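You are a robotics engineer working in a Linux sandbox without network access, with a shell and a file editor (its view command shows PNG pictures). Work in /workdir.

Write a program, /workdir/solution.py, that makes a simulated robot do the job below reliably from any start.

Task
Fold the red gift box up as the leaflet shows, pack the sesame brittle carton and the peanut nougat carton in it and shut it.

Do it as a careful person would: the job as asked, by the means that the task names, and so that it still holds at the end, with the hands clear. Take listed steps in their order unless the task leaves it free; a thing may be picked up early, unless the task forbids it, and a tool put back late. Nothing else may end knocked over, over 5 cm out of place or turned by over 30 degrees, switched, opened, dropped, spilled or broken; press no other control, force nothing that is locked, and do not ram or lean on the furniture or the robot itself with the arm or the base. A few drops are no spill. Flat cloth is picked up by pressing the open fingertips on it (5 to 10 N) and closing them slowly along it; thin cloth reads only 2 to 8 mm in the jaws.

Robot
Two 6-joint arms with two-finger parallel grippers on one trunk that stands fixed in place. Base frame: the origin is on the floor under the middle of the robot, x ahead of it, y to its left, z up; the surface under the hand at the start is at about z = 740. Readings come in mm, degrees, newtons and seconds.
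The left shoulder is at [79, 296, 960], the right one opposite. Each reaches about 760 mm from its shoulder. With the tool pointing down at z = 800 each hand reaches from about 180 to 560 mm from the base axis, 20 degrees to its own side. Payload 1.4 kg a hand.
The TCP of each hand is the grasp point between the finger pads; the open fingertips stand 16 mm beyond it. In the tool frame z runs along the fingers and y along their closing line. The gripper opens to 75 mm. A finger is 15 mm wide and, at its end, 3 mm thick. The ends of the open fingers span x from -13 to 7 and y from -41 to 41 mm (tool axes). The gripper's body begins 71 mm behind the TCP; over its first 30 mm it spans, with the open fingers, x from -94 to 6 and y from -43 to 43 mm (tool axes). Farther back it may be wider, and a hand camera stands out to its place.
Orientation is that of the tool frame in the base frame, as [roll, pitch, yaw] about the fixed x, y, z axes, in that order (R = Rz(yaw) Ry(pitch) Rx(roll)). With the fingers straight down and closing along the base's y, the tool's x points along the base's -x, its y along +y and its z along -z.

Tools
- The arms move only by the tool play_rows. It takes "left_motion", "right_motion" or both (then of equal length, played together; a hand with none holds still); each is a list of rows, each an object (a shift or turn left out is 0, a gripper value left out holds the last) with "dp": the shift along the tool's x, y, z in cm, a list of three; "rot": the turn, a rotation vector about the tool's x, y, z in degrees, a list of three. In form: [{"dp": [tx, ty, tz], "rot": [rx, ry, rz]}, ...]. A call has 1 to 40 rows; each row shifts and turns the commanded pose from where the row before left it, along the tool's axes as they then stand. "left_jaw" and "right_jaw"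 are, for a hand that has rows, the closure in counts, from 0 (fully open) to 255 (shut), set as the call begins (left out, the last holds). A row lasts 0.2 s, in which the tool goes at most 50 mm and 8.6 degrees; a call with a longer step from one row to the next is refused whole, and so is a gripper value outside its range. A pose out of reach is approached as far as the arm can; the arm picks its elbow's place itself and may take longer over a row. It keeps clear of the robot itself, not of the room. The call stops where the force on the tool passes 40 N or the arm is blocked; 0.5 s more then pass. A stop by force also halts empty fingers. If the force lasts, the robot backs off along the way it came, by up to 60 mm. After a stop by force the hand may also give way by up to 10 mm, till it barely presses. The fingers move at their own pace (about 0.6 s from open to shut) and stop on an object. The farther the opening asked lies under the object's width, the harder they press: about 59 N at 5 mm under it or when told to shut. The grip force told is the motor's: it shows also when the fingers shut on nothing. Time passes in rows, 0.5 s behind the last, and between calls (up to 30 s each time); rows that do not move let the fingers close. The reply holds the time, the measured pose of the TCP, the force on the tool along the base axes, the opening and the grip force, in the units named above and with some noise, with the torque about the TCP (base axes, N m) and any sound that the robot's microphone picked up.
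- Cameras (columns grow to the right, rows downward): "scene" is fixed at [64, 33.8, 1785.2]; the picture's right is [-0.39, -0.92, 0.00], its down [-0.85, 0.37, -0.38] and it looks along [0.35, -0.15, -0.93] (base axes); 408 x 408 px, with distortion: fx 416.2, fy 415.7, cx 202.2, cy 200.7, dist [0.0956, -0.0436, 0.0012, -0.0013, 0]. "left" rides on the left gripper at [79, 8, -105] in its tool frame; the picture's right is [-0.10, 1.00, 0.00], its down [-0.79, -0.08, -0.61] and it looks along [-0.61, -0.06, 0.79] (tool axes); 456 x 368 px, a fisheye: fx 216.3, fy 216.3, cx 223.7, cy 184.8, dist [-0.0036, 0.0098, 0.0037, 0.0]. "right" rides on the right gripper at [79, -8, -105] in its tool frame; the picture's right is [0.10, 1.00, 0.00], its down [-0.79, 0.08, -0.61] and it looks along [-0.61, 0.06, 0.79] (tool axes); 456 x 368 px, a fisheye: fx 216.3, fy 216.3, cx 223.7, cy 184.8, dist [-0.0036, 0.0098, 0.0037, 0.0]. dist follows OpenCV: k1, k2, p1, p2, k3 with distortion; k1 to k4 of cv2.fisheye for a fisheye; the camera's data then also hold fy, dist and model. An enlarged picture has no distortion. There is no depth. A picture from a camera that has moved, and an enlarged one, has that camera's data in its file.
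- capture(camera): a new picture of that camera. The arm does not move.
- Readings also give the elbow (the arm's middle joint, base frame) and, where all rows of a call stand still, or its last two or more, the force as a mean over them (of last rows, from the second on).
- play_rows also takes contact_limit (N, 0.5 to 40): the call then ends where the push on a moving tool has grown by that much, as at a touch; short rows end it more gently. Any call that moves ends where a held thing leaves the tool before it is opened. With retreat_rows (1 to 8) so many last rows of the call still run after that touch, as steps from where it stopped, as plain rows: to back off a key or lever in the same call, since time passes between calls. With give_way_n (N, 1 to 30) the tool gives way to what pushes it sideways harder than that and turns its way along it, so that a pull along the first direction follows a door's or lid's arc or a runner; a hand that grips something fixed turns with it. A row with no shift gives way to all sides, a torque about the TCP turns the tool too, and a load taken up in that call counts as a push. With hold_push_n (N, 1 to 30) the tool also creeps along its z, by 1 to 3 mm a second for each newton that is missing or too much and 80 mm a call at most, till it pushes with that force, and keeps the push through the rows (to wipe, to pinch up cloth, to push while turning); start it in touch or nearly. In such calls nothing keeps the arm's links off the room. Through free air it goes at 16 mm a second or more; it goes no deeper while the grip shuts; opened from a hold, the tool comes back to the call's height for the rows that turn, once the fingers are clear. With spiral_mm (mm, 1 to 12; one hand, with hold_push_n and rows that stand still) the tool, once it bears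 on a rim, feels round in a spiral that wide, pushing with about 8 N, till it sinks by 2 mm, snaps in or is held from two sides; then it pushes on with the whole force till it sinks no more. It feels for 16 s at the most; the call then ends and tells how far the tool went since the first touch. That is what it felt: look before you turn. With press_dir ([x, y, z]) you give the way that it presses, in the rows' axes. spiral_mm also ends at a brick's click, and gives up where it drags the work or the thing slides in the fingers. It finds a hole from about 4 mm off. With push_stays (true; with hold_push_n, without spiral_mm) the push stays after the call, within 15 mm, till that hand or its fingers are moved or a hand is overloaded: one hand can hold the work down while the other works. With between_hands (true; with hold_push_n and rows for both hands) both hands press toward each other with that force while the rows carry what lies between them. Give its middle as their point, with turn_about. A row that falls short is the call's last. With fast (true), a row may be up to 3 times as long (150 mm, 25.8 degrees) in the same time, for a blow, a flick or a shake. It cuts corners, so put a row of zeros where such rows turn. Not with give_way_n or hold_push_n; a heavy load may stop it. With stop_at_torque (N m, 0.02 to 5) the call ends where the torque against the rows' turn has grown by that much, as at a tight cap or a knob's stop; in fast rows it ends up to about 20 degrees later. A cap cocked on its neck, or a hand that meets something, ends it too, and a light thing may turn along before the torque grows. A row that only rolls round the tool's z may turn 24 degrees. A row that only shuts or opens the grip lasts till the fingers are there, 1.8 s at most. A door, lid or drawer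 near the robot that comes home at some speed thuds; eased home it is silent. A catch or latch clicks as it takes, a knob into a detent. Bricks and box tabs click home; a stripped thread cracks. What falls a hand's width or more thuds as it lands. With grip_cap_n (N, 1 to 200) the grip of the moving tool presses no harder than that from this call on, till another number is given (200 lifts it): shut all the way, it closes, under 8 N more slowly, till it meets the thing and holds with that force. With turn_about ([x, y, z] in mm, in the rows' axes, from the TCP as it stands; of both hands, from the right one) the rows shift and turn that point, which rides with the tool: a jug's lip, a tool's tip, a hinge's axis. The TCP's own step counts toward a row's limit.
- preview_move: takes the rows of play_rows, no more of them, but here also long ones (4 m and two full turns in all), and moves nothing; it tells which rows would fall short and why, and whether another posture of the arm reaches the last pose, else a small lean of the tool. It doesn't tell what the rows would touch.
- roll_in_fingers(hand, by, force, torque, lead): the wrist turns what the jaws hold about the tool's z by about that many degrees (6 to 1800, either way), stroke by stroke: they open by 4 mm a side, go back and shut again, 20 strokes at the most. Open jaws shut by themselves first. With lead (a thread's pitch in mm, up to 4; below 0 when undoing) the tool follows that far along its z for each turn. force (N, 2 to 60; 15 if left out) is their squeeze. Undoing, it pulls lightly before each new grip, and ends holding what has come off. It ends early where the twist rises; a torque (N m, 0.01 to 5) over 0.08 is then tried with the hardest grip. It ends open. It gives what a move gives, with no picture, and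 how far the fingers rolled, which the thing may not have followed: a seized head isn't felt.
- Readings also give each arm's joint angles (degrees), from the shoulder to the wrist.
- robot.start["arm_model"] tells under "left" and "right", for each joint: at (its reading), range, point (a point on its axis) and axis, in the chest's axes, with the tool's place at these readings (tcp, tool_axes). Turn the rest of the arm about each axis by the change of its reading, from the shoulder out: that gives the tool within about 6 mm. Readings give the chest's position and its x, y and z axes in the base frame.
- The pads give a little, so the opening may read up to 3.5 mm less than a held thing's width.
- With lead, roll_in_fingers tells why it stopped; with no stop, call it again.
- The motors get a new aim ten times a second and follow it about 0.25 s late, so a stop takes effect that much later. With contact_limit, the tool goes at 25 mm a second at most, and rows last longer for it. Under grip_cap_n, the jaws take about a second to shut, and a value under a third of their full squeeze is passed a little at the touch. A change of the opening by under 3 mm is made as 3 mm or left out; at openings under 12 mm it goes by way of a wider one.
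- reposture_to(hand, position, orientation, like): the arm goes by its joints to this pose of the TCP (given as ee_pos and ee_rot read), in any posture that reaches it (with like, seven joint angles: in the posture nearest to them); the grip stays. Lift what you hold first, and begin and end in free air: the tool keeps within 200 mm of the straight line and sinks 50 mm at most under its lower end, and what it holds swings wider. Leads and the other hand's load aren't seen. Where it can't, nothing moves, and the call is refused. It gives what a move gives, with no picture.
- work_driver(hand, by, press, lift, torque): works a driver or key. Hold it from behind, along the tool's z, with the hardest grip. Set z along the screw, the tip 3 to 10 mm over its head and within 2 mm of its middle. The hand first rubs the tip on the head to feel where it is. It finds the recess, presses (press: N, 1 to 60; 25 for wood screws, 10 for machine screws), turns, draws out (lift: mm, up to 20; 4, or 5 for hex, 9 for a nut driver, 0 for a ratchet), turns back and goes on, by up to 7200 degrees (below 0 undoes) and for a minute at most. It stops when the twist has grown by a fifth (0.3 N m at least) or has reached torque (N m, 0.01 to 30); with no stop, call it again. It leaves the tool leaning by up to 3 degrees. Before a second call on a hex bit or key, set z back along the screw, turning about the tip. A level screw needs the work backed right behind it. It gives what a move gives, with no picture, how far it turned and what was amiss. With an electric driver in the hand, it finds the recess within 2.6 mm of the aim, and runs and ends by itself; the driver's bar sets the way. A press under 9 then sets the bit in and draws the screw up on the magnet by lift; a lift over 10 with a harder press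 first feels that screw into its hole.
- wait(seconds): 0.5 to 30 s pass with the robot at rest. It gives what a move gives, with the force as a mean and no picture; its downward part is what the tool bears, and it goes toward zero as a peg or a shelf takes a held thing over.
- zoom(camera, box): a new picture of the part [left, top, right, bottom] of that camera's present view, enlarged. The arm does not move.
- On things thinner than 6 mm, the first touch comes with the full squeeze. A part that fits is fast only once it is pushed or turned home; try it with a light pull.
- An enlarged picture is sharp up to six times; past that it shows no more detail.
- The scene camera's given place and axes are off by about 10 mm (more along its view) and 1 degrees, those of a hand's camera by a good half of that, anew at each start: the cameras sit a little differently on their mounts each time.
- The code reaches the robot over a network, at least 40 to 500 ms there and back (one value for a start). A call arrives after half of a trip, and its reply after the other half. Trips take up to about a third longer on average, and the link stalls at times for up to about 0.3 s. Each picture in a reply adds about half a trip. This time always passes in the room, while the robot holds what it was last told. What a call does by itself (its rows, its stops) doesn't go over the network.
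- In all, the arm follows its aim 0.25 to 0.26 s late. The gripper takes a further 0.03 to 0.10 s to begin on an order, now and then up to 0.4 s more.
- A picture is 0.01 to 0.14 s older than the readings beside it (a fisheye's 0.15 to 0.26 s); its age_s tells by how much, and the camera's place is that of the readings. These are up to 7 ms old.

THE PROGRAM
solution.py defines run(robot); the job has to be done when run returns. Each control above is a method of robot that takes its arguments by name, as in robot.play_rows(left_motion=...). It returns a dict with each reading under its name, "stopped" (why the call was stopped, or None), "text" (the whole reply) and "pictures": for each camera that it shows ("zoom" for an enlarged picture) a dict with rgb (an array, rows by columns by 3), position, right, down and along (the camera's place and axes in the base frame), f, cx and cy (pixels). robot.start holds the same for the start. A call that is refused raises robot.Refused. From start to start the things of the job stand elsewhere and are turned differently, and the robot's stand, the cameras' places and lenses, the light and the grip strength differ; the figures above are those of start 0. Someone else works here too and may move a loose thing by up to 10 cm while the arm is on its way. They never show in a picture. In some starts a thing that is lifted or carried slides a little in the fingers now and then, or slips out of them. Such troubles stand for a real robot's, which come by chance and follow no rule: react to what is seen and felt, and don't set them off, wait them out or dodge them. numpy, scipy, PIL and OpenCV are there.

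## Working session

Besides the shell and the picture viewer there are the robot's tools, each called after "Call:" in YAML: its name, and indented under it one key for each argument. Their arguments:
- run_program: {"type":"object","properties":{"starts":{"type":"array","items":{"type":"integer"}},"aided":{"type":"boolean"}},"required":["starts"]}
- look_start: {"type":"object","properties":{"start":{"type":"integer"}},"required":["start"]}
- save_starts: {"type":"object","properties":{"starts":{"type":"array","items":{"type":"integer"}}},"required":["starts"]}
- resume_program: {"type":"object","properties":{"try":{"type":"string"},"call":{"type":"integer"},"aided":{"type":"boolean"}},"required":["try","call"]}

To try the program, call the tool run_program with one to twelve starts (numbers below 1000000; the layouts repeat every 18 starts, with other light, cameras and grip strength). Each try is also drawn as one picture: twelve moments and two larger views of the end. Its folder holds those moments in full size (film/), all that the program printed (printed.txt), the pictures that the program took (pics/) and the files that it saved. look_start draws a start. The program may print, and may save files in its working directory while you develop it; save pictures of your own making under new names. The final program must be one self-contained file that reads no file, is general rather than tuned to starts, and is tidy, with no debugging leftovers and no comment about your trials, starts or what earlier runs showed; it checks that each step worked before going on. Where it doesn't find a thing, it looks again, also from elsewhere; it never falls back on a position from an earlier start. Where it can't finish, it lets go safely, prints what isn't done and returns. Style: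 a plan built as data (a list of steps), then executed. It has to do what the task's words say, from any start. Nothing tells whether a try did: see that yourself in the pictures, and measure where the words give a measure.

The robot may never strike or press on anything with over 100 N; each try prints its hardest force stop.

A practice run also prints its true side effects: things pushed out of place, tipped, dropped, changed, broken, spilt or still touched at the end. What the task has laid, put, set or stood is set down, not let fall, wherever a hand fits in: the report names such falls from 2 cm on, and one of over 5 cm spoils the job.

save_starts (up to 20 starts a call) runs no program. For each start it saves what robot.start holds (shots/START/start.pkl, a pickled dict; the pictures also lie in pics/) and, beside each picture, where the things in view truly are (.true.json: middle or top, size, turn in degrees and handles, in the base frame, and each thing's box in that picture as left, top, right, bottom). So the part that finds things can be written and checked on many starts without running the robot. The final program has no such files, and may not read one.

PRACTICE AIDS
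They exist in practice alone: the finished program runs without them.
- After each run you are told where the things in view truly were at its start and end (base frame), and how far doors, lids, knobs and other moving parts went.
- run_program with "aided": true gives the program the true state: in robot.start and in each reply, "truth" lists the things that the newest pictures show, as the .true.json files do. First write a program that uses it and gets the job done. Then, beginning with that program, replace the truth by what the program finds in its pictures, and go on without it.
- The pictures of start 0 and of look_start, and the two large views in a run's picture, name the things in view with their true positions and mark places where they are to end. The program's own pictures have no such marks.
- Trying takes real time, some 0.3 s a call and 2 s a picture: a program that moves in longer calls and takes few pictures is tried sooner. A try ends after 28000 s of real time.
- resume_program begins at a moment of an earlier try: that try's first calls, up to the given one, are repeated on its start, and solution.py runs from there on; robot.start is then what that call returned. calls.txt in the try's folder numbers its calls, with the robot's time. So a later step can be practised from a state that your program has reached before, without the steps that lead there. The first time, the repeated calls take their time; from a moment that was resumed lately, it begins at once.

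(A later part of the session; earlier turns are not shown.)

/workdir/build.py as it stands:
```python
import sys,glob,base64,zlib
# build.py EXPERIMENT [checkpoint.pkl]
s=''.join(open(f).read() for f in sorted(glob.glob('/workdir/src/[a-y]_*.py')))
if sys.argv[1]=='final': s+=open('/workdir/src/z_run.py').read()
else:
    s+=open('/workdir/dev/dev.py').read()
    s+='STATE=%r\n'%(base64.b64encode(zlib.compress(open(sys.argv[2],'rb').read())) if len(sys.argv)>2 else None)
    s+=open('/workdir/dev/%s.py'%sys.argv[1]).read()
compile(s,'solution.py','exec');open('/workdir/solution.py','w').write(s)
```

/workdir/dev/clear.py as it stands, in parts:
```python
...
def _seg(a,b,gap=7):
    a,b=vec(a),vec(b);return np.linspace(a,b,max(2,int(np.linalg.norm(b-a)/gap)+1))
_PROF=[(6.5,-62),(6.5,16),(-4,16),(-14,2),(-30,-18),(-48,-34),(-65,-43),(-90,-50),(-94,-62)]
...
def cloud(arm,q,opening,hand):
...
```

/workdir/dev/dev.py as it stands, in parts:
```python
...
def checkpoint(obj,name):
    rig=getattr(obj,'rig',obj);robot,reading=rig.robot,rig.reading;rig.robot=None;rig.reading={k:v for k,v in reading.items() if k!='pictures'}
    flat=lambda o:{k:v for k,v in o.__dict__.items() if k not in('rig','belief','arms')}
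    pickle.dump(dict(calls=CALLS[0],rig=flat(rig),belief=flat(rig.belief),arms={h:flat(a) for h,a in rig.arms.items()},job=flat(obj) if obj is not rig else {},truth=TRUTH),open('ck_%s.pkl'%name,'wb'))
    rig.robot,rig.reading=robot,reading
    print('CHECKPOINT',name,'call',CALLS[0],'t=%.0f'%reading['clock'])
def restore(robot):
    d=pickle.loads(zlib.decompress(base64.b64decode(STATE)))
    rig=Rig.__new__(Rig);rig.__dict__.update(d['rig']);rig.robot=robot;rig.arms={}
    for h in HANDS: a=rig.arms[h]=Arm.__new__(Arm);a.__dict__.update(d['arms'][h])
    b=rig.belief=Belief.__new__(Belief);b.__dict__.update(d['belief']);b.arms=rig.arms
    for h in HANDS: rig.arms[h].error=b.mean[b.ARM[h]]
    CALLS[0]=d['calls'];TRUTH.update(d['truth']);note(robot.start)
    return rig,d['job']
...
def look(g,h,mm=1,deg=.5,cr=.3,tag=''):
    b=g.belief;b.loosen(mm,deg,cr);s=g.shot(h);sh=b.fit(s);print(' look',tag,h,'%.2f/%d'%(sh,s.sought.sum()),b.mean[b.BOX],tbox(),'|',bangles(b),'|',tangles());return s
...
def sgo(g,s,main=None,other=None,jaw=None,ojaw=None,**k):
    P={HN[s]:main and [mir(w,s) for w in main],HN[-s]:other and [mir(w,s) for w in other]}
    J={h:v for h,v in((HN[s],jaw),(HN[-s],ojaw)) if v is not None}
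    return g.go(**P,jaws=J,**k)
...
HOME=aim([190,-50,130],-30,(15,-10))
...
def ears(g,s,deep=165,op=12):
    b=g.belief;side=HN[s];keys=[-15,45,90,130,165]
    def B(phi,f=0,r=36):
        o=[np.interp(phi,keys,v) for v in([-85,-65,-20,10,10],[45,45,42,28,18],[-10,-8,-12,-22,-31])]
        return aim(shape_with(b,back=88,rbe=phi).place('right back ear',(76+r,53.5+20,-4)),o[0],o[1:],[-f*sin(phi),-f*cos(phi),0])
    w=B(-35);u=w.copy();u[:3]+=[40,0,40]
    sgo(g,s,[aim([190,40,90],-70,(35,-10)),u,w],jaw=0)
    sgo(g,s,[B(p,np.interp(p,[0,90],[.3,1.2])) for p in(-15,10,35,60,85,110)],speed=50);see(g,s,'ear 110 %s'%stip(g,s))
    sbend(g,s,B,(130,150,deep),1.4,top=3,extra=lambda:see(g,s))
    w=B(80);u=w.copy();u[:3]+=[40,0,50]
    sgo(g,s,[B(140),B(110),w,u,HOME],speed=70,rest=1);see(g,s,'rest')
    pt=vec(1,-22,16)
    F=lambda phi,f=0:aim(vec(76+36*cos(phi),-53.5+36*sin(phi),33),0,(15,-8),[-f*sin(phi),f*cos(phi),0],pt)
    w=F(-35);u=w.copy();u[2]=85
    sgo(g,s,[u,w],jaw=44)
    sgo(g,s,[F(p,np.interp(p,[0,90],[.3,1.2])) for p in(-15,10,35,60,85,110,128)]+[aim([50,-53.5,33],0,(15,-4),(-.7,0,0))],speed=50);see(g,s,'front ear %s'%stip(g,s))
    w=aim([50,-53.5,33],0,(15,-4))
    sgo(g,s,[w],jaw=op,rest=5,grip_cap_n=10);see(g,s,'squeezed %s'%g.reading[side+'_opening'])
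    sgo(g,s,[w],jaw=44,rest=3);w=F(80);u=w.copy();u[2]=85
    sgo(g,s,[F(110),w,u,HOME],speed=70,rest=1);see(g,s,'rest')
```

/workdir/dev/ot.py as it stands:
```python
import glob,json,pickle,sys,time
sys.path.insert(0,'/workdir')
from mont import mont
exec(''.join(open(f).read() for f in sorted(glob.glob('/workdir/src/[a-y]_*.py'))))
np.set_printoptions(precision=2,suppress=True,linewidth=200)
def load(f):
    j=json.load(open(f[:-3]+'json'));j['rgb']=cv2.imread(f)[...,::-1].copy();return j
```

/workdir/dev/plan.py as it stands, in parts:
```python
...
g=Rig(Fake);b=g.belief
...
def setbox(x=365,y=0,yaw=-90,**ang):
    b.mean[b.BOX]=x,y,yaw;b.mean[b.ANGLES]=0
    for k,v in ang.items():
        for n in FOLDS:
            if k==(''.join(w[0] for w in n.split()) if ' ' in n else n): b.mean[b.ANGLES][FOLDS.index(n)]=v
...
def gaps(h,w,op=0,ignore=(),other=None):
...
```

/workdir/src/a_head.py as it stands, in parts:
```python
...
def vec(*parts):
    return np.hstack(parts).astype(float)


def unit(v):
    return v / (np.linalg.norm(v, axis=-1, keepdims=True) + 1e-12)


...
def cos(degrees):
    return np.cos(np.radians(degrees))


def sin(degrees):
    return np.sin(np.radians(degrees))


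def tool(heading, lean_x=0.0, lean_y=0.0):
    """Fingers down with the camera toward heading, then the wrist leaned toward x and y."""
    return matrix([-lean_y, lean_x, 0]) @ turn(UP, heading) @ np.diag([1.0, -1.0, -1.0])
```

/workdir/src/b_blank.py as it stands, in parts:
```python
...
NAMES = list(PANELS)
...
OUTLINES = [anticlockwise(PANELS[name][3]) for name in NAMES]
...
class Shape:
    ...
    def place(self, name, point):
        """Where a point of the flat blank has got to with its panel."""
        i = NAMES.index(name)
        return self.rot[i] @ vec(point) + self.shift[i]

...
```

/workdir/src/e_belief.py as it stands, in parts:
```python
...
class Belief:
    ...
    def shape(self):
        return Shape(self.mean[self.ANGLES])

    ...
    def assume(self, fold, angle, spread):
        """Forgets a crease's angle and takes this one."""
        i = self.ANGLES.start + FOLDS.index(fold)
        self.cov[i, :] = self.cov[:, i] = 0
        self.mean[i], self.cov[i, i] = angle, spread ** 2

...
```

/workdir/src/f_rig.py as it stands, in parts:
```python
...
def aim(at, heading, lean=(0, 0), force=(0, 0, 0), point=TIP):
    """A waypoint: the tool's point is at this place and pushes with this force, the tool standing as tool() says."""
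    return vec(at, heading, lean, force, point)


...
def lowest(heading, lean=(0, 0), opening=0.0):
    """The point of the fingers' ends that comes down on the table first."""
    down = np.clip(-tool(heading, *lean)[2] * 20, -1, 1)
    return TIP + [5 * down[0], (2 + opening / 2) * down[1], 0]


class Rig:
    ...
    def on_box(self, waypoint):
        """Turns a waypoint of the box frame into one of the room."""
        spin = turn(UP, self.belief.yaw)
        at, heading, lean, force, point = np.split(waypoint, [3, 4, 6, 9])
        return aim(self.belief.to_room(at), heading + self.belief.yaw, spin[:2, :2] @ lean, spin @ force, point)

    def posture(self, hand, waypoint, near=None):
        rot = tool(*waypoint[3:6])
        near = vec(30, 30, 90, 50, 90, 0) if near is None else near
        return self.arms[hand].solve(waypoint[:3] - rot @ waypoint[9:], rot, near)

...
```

View /workdir/pics/m0.png

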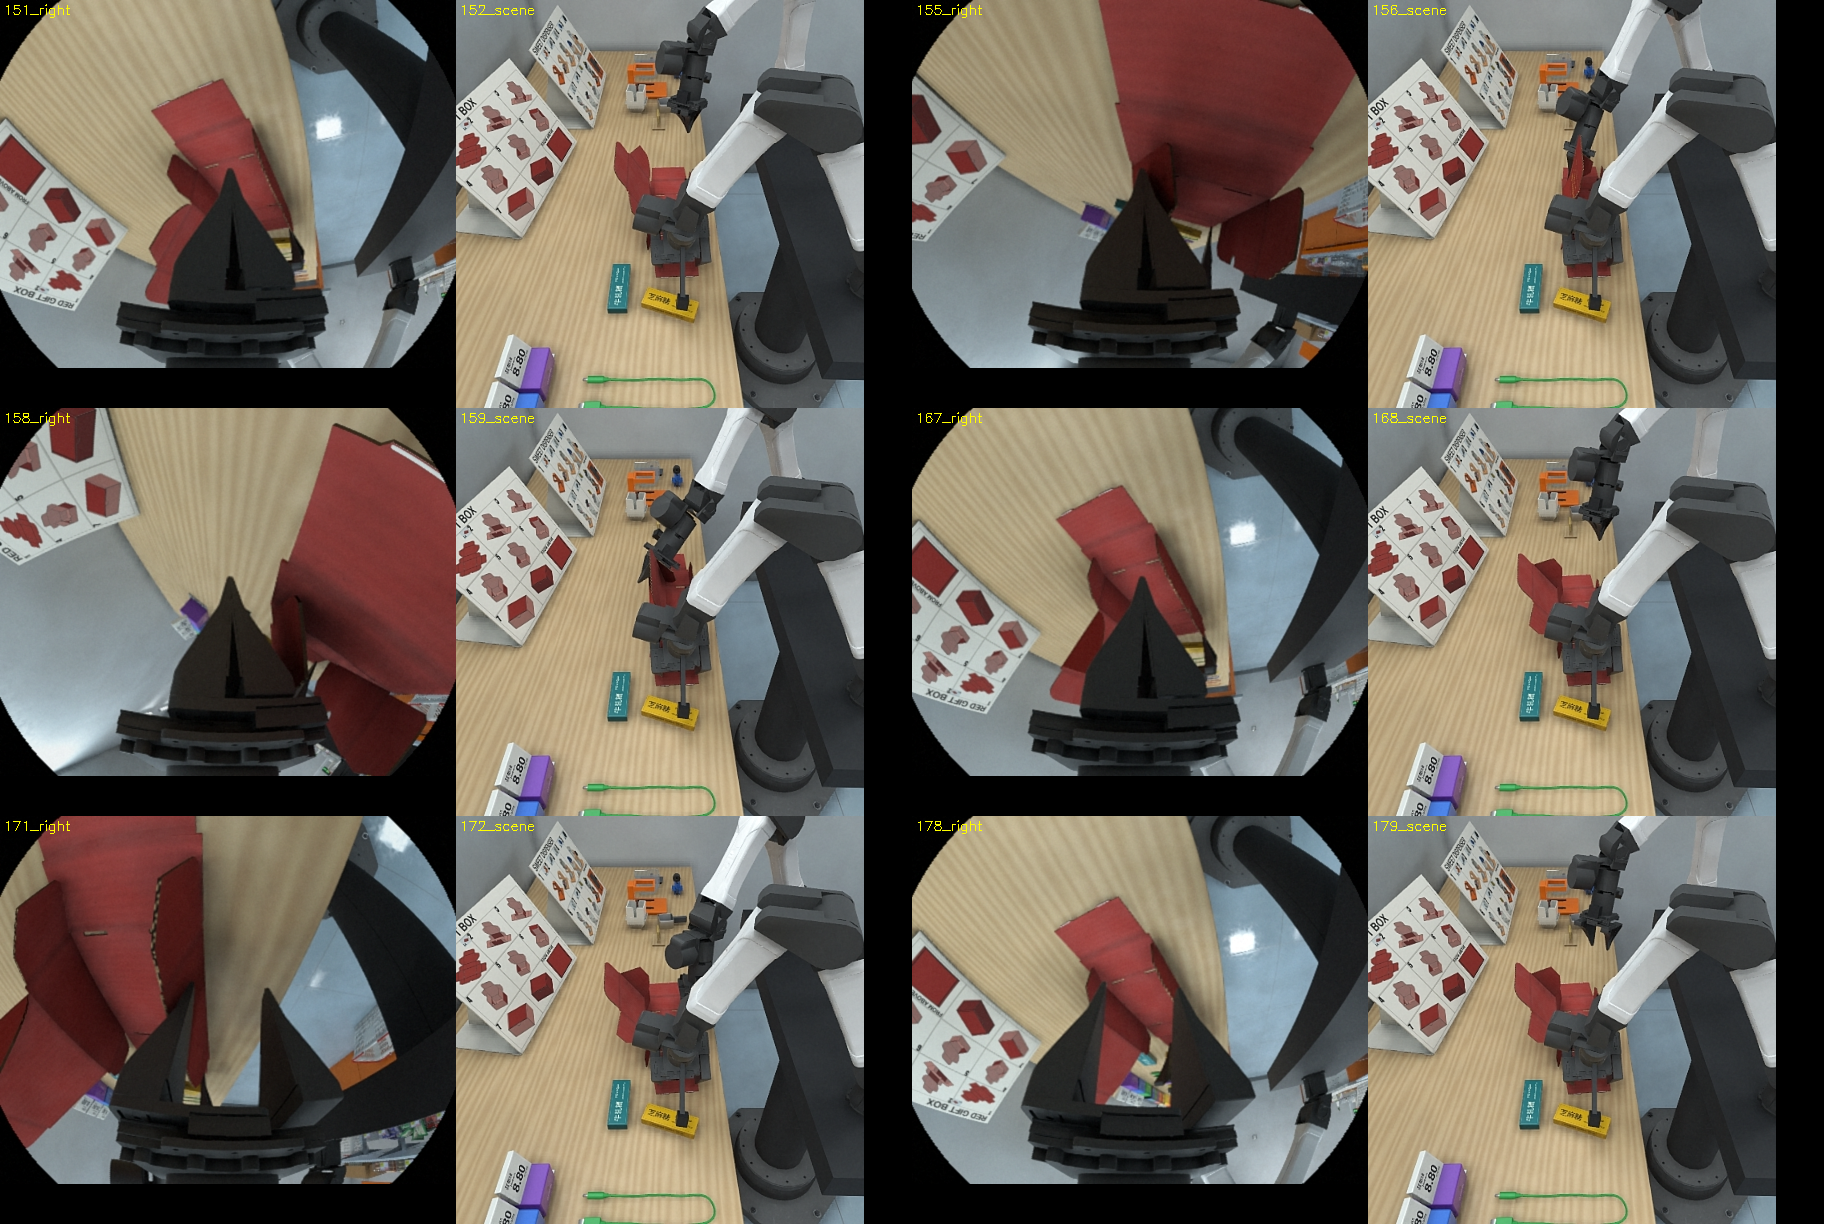

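```bash
cd /workdir; cat >> dev/plan.py <<'EOF'
def hold(at,heading,lean,F=15):
    lean=lean*vec(cos(heading),sin(heading));return aim(vec(at,1),heading,lean,(0,0,-F),lowest(heading,lean))
_FP2=np.vstack([_seg(a,c,2) for a,c in zip(_PROF[:-1],_PROF[1:])]);_FT2=np.interp(-_FP2[:,1],[-16,0,15,35,55,70],[3,5.5,8,15,23,24])
def fingers(op,sides=(-1,1)): return np.vstack([np.c_[_FP2[:,0],s*(op/2+t),_FP2[:,1]] for s in sides for t in(0*_FT2,_FT2)])
def touch(w,name,op=0,sides=(-1,1),face=1):
    """shift w along the panel's normal so that the finger just touches its outer face; returns w, contact (flat coords)"""
    S=b.shape;i=NAMES.index(name);R=tool(*w[3:6]);X=((fingers(op,sides)-w[9:])@R.T+w[:3]-S.shift[i])@S.rot[i]
    O=OUTLINES[i];E=np.roll(O,-1,0)-O;N=unit(np.c_[E[:,1],-E[:,0]]);ins=(X[:,:2]@N.T-(O*N).sum(1)).max(1)<=0
    if not ins.any(): return w,None
    k=np.argmax(np.where(ins,face*X[:,2],-99));w=w.copy();w[:3]-=S.rot[i][:,2]*(X[k,2]-(0 if face>0 else 1.6));return w,X[k,:2]
def sweep(h,keys,op=0,ignore=(),other=None,cxs=(290,390),variants=({},),n=4,lim=12):
    """keys: list of (angles, waypoint); prints the least gaps along the way"""
    worst={}
    for cx in cxs:
      for v in variants:
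        for j in range(len(keys)-1):
            for t in np.linspace(0,1,n+1):
                (a,w),(c,u)=keys[j],keys[j+1];ang={k:a.get(k,0)*(1-t)+c.get(k,0)*t for k in {**a,**c}};ang.update(v);setbox(cx,**ang);oc=None
                if other: oh='left' if h=='right' else 'right';oc=cloud(g.arms[oh],g.posture(oh,g.on_box(other[0])),other[1],oh)
                for k,d in gaps(h,w*(1-t)+u*t,op,ignore,oc).items():
                    if d<worst.get(k,(lim,))[0]: worst[k]=(d,j+t,cx)
    print('  ',h,' '.join('%s/%s=%.0f@%.1f,%d'%(k[0],k[1].replace(' ','_'),*v) for k,v in sorted(worst.items(),key=lambda x:x[1])) or 'clear')
EOF
cat > /tmp/p4.py <<'EOF'
exec(open('/workdir/dev/plan.py').read())
H=(hold((-178,-5),180,32),75)
rng=np.random.default_rng(0)
def ev(o,phis,z):
    worst=(99,)
    for lid,rw in((-14,30),(-30,20)):
      for phi in phis:
        setbox(345,back=86,lid=lid,rw=rw,front=87,rbe=phi)
        w,c=touch(aim(b.shape.place('right back ear',(76+37,53.5+z,0)),o[0],o[1:]),'right back ear')
        if c is None: return (-99,)
        G=gaps('right',w,0,(('tip','right back ear'),('finger','right back ear')));G['radius','']=(c[0]-76-18)*1.5;k=min(G,key=G.get);worst=min(worst,(G[k],k,phi,lid))
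    return worst
for phis,z in(((-13,20,55,90),30),((-13,20,55,90),22),((90,120),22),((120,145,165),20)):
  for st in((10,25,-30),(-60,40,-35)):
    o=vec(st);s=ev(o,phis,z)
    for k in range(80):
        t=np.round(o+rng.normal(size=3)*[20,10,10]*(1-k/100));u=ev(t,phis,z)
        if u[0]>s[0]: o,s=t,u
    print(phis,z,o,s)
EOF
time python3 /tmp/p4.py
```

```text
(-13, 20, 55, 90) 30 [ -1.  19. -27.] (np.float64(0.5693905175309584), ('plate', 'lid'), -13, -14)
(-13, 20, 55, 90) 30 [-116.   53.  -28.] (np.float64(29.517350962463343), ('plate', 'right wing'), 90, -14)
(-13, 20, 55, 90) 22 [-21.  56.  -7.] (np.float64(3.5686544415627033), ('plate', 'right wing'), 90, -30)
(-13, 20, 55, 90) 22 [-121.   49.  -29.] (np.float64(26.563664671298014), ('plate', 'right wing'), -13, -30)
(90, 120) 22 [-20.   9. -24.] (np.float64(20.238230243008164), ('plate', 'front'), 120, -30)
(90, 120) 22 [-78.  27. -46.] (np.float64(16.59414720187491), ('finger', 'right wing'), 120, -14)
(120, 145, 165) 20 [ -1.   1. -22.] (np.float64(16.685484232242935), ('tip', 'back'), 165, -30)
(120, 145, 165) 20 [-89.  -8. -45.] (np.float64(16.232498182410154), ('tip', 'back'), 165, -30)
real	0m25.913s
user	0m26.058s
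sys	0m0.036s
```

```bash
cd /workdir; cat > /tmp/p5.py <<'EOF'
exec(open('/workdir/dev/plan.py').read())
H=(hold((-178,-5),180,32),75)
keys=[-15,55,95,125,165];K=[]
for phi in(-35,-15,20,55,75,95,110,125,145,165):
    o=[np.interp(phi,keys,v) for v in([-112,-108,-88,-88,-88],[50,48,32,10,-2],[-28,-30,-40,-43,-42])]
    setbox(345,back=86,lid=-22,rw=24,front=87,rbe=phi)
    w0=aim(b.shape.place('right back ear',(76+36,53.5+20,-5)),o[0],o[1:]);w,c=touch(w0,'right back ear')
    print(phi,w0[:6],w[:3]-w0[:3],c);K.append((dict(back=86,front=87,rbe=max(phi,-13)),w0))
V=[dict(lid=-14,rw=30),dict(lid=-30,rw=20)]
ig=(('tip','right back ear'),('finger','right back ear'))
sweep('right',K,0,ig,H,variants=V,lim=20)
u=K[0][1].copy();u[:3]+=[50,-10,45]
sweep('right',[(K[0][0],aim([190,-50,130],-30,(15,-10))),(K[0][0],u),K[0]],0,(),H,variants=V,lim=20)
K=[];pt=vec(1,-22,16)
for phi in(-35,0,30,60,90,110,128):
    setbox(345,back=80,lid=-22,rw=24,front=87,rfe=phi,rbe=90)
    w0=aim(vec(76+36*cos(phi),-53.5+36*sin(phi),33),0,(15,-8),point=pt);w,c=touch(w0,'right front ear',44,(-1,))
    print(phi,w0[:6],w[:3]-w0[:3],c);K.append((dict(back=80,front=87,rbe=90,rfe=max(phi,0)),w0))
K.append((dict(back=80,front=87,rbe=90,rfe=135),aim([50,-53.5+22,33],0,(15,-4),point=pt)))
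sweep('right',K,44,(('tip','right front ear'),('finger','right front ear')),H,variants=V,lim=20)
EOF
time python3 /tmp/p5.py
```

```text
-35 [ 102.   80.   19. -112.   50.  -28.] [-19.  26.  -2.] [122.  95.]
-15 [ 109.   70.   20. -112.   50.  -28.] [-4. 15. -1.] [122.  94.]
20 [ 112.   48.   21. -110.   49.  -29.] [ 2.  4. -0.] [123.  86.]
55 [ 101.   29.   23. -108.   48.  -30.] [ 1.  1. -0.] [114.  74.]
75 [ 91.  22.  23. -98.  40. -35.] [ 0.  0. -0.] [116.  73.]
95 [ 79.  19.  23. -88.  32. -40.] [-2.  0. -0.] [117.  71.]
110 [ 69.  19.  23. -88.  21. -42.] [-2.  1. -0.] [110.  78.]
125 [ 60.  22.  23. -88.  10. -43.] [-1.  1. -0.] [111.  78.]
145 [ 50.  30.  23. -88.   4. -42.] [-0.  0. -0.] [113.  77.]
165 [ 43.  40.  22. -88.  -2. -42.] [-0.  1. -0.] [114.  77.]
   right room/=5@4.5,290 finger/right_wing=8@6.2,290 plate/right_wing=12@7.2,290 tip/back=17@9.0,290 finger/back=19@9.0,290 finger/lid=19@9.0,290
   right finger/right_back_ear=3@2.0,390 tip/right_back_ear=6@1.8,390
-35 [105. -74.  33.   0.  15.  -8.] [-6. -8. -0.] [116. -97.]
0 [112. -54.  33.   0.  15.  -8.] [ 0. -7. -0.] [ 100. -107.]
30 [107. -36.  33.   0.  15.  -8.] [  6. -10.  -1.] [ 105. -104.]
60 [ 94. -22.  33.   0.  15.  -8.] [11. -6. -0.] [ 111. -102.]
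90 [ 76. -18.  33.   0.  15.  -8.] [12.  0.  0.] [ 112. -101.]
110 [ 64. -20.  33.   0.  15.  -8.] [10.  3.  0.] [116. -99.]
128 [ 54. -25.  33.   0.  15.  -8.] [6. 5. 0.] [118. -98.]
   right finger/front=11@4.0,290 tip/front=11@4.0,290
real	0m5.030s
user	0m4.993s
sys	0m0.130s
```

```bash
cd /workdir; python3 - <<'EOF'
s=open('dev/dev.py').read()
s=s.replace("keys=[-15,45,90,130,165]","keys=[-15,55,95,125,165]")
s=s.replace("([-85,-65,-20,10,10],[45,45,42,28,18],[-10,-8,-12,-22,-31])","([-108,-106,-88,-88,-88],[50,48,34,10,-2],[-24,-27,-37,-42,-42])")
s=s.replace("""    w=B(-35);u=w.copy();u[:3]+=[40,0,40]
    sgo(g,s,[aim([190,40,90],-70,(35,-10)),u,w],jaw=0)""","""    w=B(-15);w[1]+=24;u=w.copy();u[:3]+=[50,-5,45]
    sgo(g,s,[u,w],jaw=0)""")
s=s.replace("""    w=B(80);u=w.copy();u[:3]+=[40,0,50]
    sgo(g,s,[B(140),B(110),w,u,HOME]""","""    w=B(70);u=w.copy();u[:3]+=[50,-25,50]
    sgo(g,s,[B(140),B(110),B(90),w,u,HOME]""")
open('dev/dev.py','w').write(s)
EOF
cat > dev/h5.py <<'EOF'
def run(robot):
    g,_=restore(robot);b=g.belief;b.assume('back',86.6,1);b.assume('lid',-25,1);look(g,'right')
    ears(g,1);look(g,'right');checkpoint(g,'ears1')
EOF
python3 build.py h5 runs/039*/ck_walls.pkl
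```

```text
(no output)
```

Call:
resume_program:
  try: "039_start14"
  call: 123
  aided: true

```text
start 14: the program ran to its end; ended at 260 s after 29 calls; force stops 0; side effects: gift box left inner is still touched; picture: runs/040_start14/film.png
truly, at the start (base frame, mm): red gift box middle [423.0, 9.0, 741.0], turned -83.0 degrees; sesame brittle carton middle [407.0, 272.0, 749.0], turned 161.0 degrees; red gift box inside top [427.0, 9.0, 742.0], turned -83.0 degrees; peanut nougat carton middle [515.0, 231.0, 749.0], turned -90.0 degrees; price ticket middle [436.0, -440.0, 768.0], turned -90.0 degrees; ticket rest middle [435.0, -440.0, 749.0], turned -90.0 degrees; catch cup middle [385.0, -549.0, 757.0], turned -82.0 degrees; wheel housing middle [515.0, -540.0, 783.0], turned -96.0 degrees; red gift box left inner wall middle [403.0, 177.0, 741.0], turned to 0.0 degrees (shut 90.0, open 0.0); red gift box left wall top middle [406.0, 147.0, 741.0], turned to 0.0 degrees (shut 90.0, open 0.0); red gift box left front ear middle [331.0, 98.0, 741.0], turned to -0.0 degrees (shut 90.0, open 0.0); red gift box left outer wall middle [410.0, 116.0, 741.0], turned to -0.0 degrees (shut 90.0, open 0.0); green lead middle [422.0, 440.0, 742.0]; dispenser stand middle [483.0, -680.0, 790.0], turned -90.0 degrees; red gift box left back ear middle [491.0, 117.0, 741.0], turned to 0.0 degrees (shut 90.0, open 0.0); red gift box front wall middle [342.0, -1.0, 741.0], turned to 0.0 degrees (shut 90.0, open 0.0)
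truly, at the end (base frame, mm): red gift box middle [398.0, 0.0, 741.0], turned -87.0 degrees; sesame brittle carton middle [407.0, 272.0, 749.0], turned 161.0 degrees; red gift box inside top [402.0, 0.0, 742.0], turned -87.0 degrees; peanut nougat carton middle [515.0, 231.0, 749.0], turned -90.0 degrees; red gift box left inner wall middle [391.0, 169.0, 741.0], turned to 0.8 degrees (shut 90.0, open 0.0); red gift box left wall top middle [392.0, 138.0, 741.0], turned to -0.4 degrees (shut 90.0, open 0.0); red gift box left outer wall middle [394.0, 107.0, 741.0], turned to -0.4 degrees (shut 90.0, open 0.0); red gift box left front ear middle [338.0, 96.0, 769.0], turned to -1.3 degrees (shut 90.0, open 0.0); red gift box left back ear middle [458.0, 101.0, 767.0], turned to -12.9 degrees (shut 90.0, open 0.0); red gift box right front ear middle [349.0, -102.0, 768.0], turned to 1.7 degrees (shut 90.0, open 0.0); red gift box right inner wall middle [406.0, -170.0, 742.0], turned to 1.1 degrees (shut 90.0, open 0.0); red gift box left lid wing middle [494.0, 95.0, 840.0], turned to 0.7 degrees (shut 90.0, open 0.0); red gift box right wall top middle [405.0, -139.0, 741.0], turned to 1.1 degrees (shut 90.0, open 0.0); red gift box right outer wall middle [403.0, -108.0, 741.0], turned to 0.1 degrees (shut 90.0, open 0.0); red gift box front wall middle [343.0, -3.0, 770.0], turned to 86.8 degrees (shut 90.0, open 0.0); red gift box right lid wing middle [495.0, -86.0, 845.0], turned to 23.5 degrees (shut 90.0, open 0.0)
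truly, parts that move: red gift box left inner wall turns from 90 (shut) to 0 (open) degrees: 0 at the start, 0 to 0.8 on the way, 0.8 at the end; red gift box left wall top turns from 90 (shut) to 0 (open) degrees: 0 at the start, -0.7 to 0 on the way, -0.4 at the end; red gift box left front ear turns from 90 (shut) to 0 (open) degrees: -0 at the start, -9.2 to 1.3 on the way, -1.3 at the end; red gift box left outer wall turns from 90 (shut) to 0 (open) degrees: -0 at the start, -0.4 to -0 on the way, -0.4 at the end; red gift box left back ear turns from 90 (shut) to 0 (open) degrees: 0 at the start, -13.1 to 0 on the way, -12.9 at the end; red gift box front wall turns from 90 (shut) to 0 (open) degrees: 0 at the start, 0 to 145.5 on the way, 86.8 at the end; red gift box right lid wing turns from 90 (shut) to 0 (open) degrees: 23.8 at the start, 23.5 to 23.8 on the way, 23.5 at the end; red gift box left lid wing turns from 90 (shut) to 0 (open) degrees: 0.8 at the start, 0.7 to 0.8 on the way, 0.7 at the end
 look  right 0.99/196 [396.9  -0.7 -87.7] ([398.0, 0.0, 741.0], -88.0, 0) | front=86.9(1.3) back=86.4(0.6) lid=-25.0(0.8) lbe=-13.0(1.5) rbe=-13.6(0.9) rw=23.6(0.6) | front=86.8 lfe=-0.8 lbe=-13.0 rfe=-0.8 rw=23.7
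ear 110 [65.5 19.7 23.4] t=230  front=86.8 back=87.8 lfe=-0.8 lbe=-13.0 rfe=-0.8 rbe=109.9 rw=23.7 ([398.0, 0.0, 741.0], -88.0, 0)
    130 f=1.4 lag=-7.9 [ 7.8 -2.7 -2.8] [ 2.5 -2.3  1.6]
 t=232  front=86.8 back=76.1 lfe=-0.8 lbe=-13.0 rfe=-0.8 rbe=134.4 rw=23.7 ([398.0, 0.0, 741.0], -88.0, 0)
    150 f=0.4 lag=0.5 [0.6 1.2 3.8] [ 3.6 -3.2  0.8]
 t=234  front=86.8 back=75.6 lfe=-0.8 lbe=-13.0 rfe=-0.8 rbe=144.3 rw=23.7 ([398.0, 0.0, 741.0], -88.0, 0)
    165 f=0.5 lag=-0.1 [1.2 0.5 3.5] [ 3.1 -2.9  0.3]
 t=235  front=86.8 back=73.8 lid=-26.0 lfe=-0.8 lbe=-13.0 rfe=-0.8 rbe=159.2 ([398.0, 0.0, 741.0], -88.0, 0)
rest t=243  front=86.7 lfe=-0.8 lbe=-13.0 rbe=84.5 ([398.0, 0.0, 741.0], -88.0, 0)
front ear [ 53.7 -61.8  28.6] t=250  front=121.6 back=77.7 lfe=-1.3 lbe=-12.9 rt=1.3 ri=1.3 rfe=0.9 rbe=84.4 ([398.0, 0.0, 741.0], -88.0, 0)
squeezed 16.7 t=252  front=98.6 back=77.7 lfe=-1.3 lbe=-12.9 rt=1.3 ri=1.3 rfe=0.9 rbe=84.4 ([398.0, 0.0, 741.0], -88.0, 0)
rest t=259  front=86.8 li=0.8 lfe=-1.3 lbe=-12.9 rt=1.1 ri=1.1 rfe=1.7 rw=23.5 ([398.0, 0.0, 741.0], -87.0, 0)
 look  right 0.99/197 [398.   -1.2 -87.4] ([398.0, 0.0, 741.0], -87.0, 0) | front=86.7(1.5) back=77.8(0.9) lid=-26.3(1.1) lbe=-13.0(1.1) rbe=84.4(1.5) rw=23.5(1.5) | front=86.8 li=0.8 lfe=-1.3 lbe=-12.9 rt=1.1 ri=1.1 rfe=1.7 rw=23.5
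CHECKPOINT ears1 call 152 t=259
```

```bash
cd /workdir && ls && ls src dev runs | head -100 && cat build.py && cat src/a_head.py src/b_blank.py
```

```text
build.py
dev
mont.py
pics
rect.py
runs
shots
show_truth.py
solution.py
src
start0
sub.py
dev:
armfit.py
armfit2.py
armfit3.py
armfit4.py
chk.py
clear.py
dev.py
e1.py
e2.py
e3.py
e4.py
e5.py
e6.py
e7.py
e8.py
e9.py
f1.py
f2.py
f3.py
f4.py
f5.py
f6.py
g1.py
g2.py
g3.py
g4.py
g5.py
g6.py
g7.py
g8.py
h1.py
h2.py
h3.py
h4.py
h5.py
kin.py
lib0.py
lib1.py
ot.py
plan.py
runs.sh
vis.py
vt.py

runs:
002_start0
003_start0
004_start14
005_start14
006_start14
007_start14
008_start14
009_start1
009_start14
010_start14
011_start14
012_start14
013_start14
014_start14
015_start1
015_start14
016_start14
017_start14
018_start14
019_start14
020_start14
021_start14
022_start14
023_start14
024_start14
025_start14
026_start14
027_start14
028_start14
029_start14
030_start14
031_start14
032_start14
033_start14
034_start14
035_start14
036_start14
037_start14
038_start14
039_start14
040_start14

src:
a_head.py
b_blank.py
c_view.py
d_arm.py
e_belief.py
f_rig.py
import sys,glob,base64,zlib
# build.py EXPERIMENT [checkpoint.pkl]
s=''.join(open(f).read() for f in sorted(glob.glob('/workdir/src/[a-y]_*.py')))
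if sys.argv[1]=='final': s+=open('/workdir/src/z_run.py').read()
else:
    s+=open('/workdir/dev/dev.py').read()
    s+='STATE=%r\n'%(base64.b64encode(zlib.compress(open(sys.argv[2],'rb').read())) if len(sys.argv)>2 else None)
    s+=open('/workdir/dev/%s.py'%sys.argv[1]).read()
compile(s,'solution.py','exec');open('/workdir/solution.py','w').write(s)
"""Folds the red gift box from its flat blank, packs the two cartons and shuts the lid.

Lengths are in mm and angles in degrees. The box frame has its origin in the middle of the box's floor,
on the table, with y toward the lid and z up.
"""
import cv2
import numpy as np
from scipy.spatial.transform import Rotation

HANDS = ('left', 'right')
TABLE = 740.0
UP = np.array([0.0, 0.0, 1.0])


class GiveUp(Exception):
    """A step did not work, even when tried again."""


def vec(*parts):
    return np.hstack(parts).astype(float)


def unit(v):
    return v / (np.linalg.norm(v, axis=-1, keepdims=True) + 1e-12)


def turn(axis, degrees):
    x, y, z = axis
    k = np.array([[0, -z, y], [z, 0, -x], [-y, x, 0]])
    a = np.radians(degrees)
    return np.eye(3) + np.sin(a) * k + (1 - np.cos(a)) * k @ k


def matrix(rotvec):
    return turn(unit(np.asarray(rotvec, float)), np.linalg.norm(rotvec))


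def rotvec(rot):
    return np.degrees(Rotation.from_matrix(rot).as_rotvec())


def wrap(angle, period=360):
    return (angle + period / 2) % period - period / 2


def cos(degrees):
    return np.cos(np.radians(degrees))


def sin(degrees):
    return np.sin(np.radians(degrees))


def tool(heading, lean_x=0.0, lean_y=0.0):
    """Fingers down with the camera toward heading, then the wrist leaned toward x and y."""
    return matrix([-lean_y, lean_x, 0]) @ turn(UP, heading) @ np.diag([1.0, -1.0, -1.0])


# ---------------------------------------------------------------- the blank

CARD = 1.6


def blank_panels():
    """name: (parent, point on its crease, axis of its crease, outline), on the flat blank."""
    def rect(x0, x1, y0, y1):
        return [(x0, y0), (x1, y0), (x1, y1), (x0, y1)]

    def mirrored(points, sx, sy=1):
        return [(sx * x, sy * y) for x, y in points]

    ear = [(76, 55.9), (121, 55.9), (124.9, 59.8), (124.9, 94), (100.4, 108.3), (76, 110)]
    wing = [(70, 113.2), (77, 114.2), (86, 118), (94.4, 124.2), (103, 133.2), (119.7, 157.5), (119.7, 194), (70, 211.8)]
    tuck = [(66, 216.4), (66, 247.5), (64.2, 255.6), (59.3, 262.8), (52.3, 267.6), (44, 269.3)]
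    inner = [(141, -51.2), (197, -48.2), (197, 48.2), (141, 51.2)]
    panels = {'floor': (None, None, None, rect(-78, 78, -53.5, 53.5)),
              'front': ('floor', (0, -53.5), (-1, 0), rect(-76, 76, -111.8, -53.5)),
              'back': ('floor', (0, 53.5), (1, 0), rect(-76, 76, 53.5, 111.6)),
              'lid': ('back', (0, 111.6), (1, 0), rect(-70.3, 70.3, 111.6, 216.4)),
              'tuck': ('lid', (0, 216.4), (1, 0), tuck + mirrored(tuck[::-1], -1))}
    for side, s in (('left', -1), ('right', 1)):
        axis = (0, -s)
        panels[side + ' outer'] = ('floor', (s * 78, 0), axis, mirrored(rect(78, 136.2, -54.3, 54.3), s))
        panels[side + ' top'] = (side + ' outer', (s * 136.2, 0), axis, mirrored(rect(136.2, 141, -51.3, 51.3), s))
        panels[side + ' inner'] = (side + ' top', (s * 141, 0), axis, mirrored(inner, s))
        panels[side + ' front ear'] = ('front', (s * 76, 0), axis, mirrored(ear, s, -1))
        panels[side + ' back ear'] = ('back', (s * 76, 0), axis, mirrored(ear, s))
        panels[side + ' wing'] = ('lid', (s * 70, 0), axis, mirrored(wing, s))
    return panels


def anticlockwise(points):
    p = np.array(points, float)
    q = np.roll(p, -1, 0)
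    return p if (p[:, 0] * q[:, 1] - p[:, 1] * q[:, 0]).sum() > 0 else p[::-1]


PANELS = blank_panels()
NAMES = list(PANELS)
FOLDS = NAMES[1:]
OUTLINES = [anticlockwise(PANELS[name][3]) for name in NAMES]


def carried_by():
    """1 where the panel (row) moves with the fold (column)."""
    table = np.zeros((len(NAMES), len(FOLDS)))
    for row, name in enumerate(NAMES):
        while name != 'floor':
            table[row, FOLDS.index(name)] = 1
            name = PANELS[name][0]
    return table


def edge_samples(gap=4.0):
    """Rows of panel number, place and direction along all straight edges of the blank."""
    rows = []
    for i, outline in enumerate(OUTLINES):
        for a, b in zip(outline, np.roll(outline, -1, 0)):
            length, d = np.linalg.norm(b - a), unit(b - a)
            count = max(1, int((length - 3) / gap))
            for u in (np.arange(count) + 0.5) / count:
                p = a + d * (1.5 + u * (length - 3))
                notch = NAMES[i] == 'front' and p[1] < -111 and abs(p[0]) < 13
                tab = abs(p[0]) > 196 and 16 < abs(p[1]) < 41
                if not notch and not tab:
                    rows.append((i, *p, *d))
    return np.array(rows)


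CARRIED = carried_by()
EDGES = edge_samples()


class Shape:
    """The blank in the box frame with its creases at the given angles."""

    def __init__(self, angles):
        self.rot, self.shift, self.pivot, self.axis = [np.eye(3)], [np.zeros(3)], [], []
        for name, angle in zip(FOLDS, angles):
            parent, at, axis, _ = PANELS[name]
            rot, shift = self.rot[NAMES.index(parent)], self.shift[NAMES.index(parent)]
            at, axis = vec(at, CARD / 2), vec(axis, 0)
            fold = turn(axis, angle)
            self.rot.append(rot @ fold)
            self.shift.append(shift + rot @ (at - fold @ at))
            self.pivot.append(shift + rot @ at)
            self.axis.append(rot @ axis)
        self.rot, self.shift, self.pivot, self.axis = map(np.array, (self.rot, self.shift, self.pivot, self.axis))

    def place(self, name, point):
        """Where a point of the flat blank has got to with its panel."""
        i = NAMES.index(name)
        return self.rot[i] @ vec(point) + self.shift[i]

    def first_hit(self, origin, rays):
        """How far along each ray the nearest panel is (inf for none)."""
        best = np.full(len(rays), np.inf)
        for outline, rot, shift in zip(OUTLINES, self.rot, self.shift):
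            o, d = (origin - shift) @ rot, rays @ rot
            far = (CARD / 2 - o[2]) / np.where(np.abs(d[:, 2]) < 1e-9, 1e-9, d[:, 2])
            side = np.roll(outline, -1, 0) - outline
            out = np.c_[side[:, 1], -side[:, 0]]
            within = ((o[:2] + far[:, None] * d[:, :2]) @ out.T - (outline * out).sum(1)).max(1) <= 0
            best = np.where(within & (far > 0) & (far < best), far, best)
        return best
```

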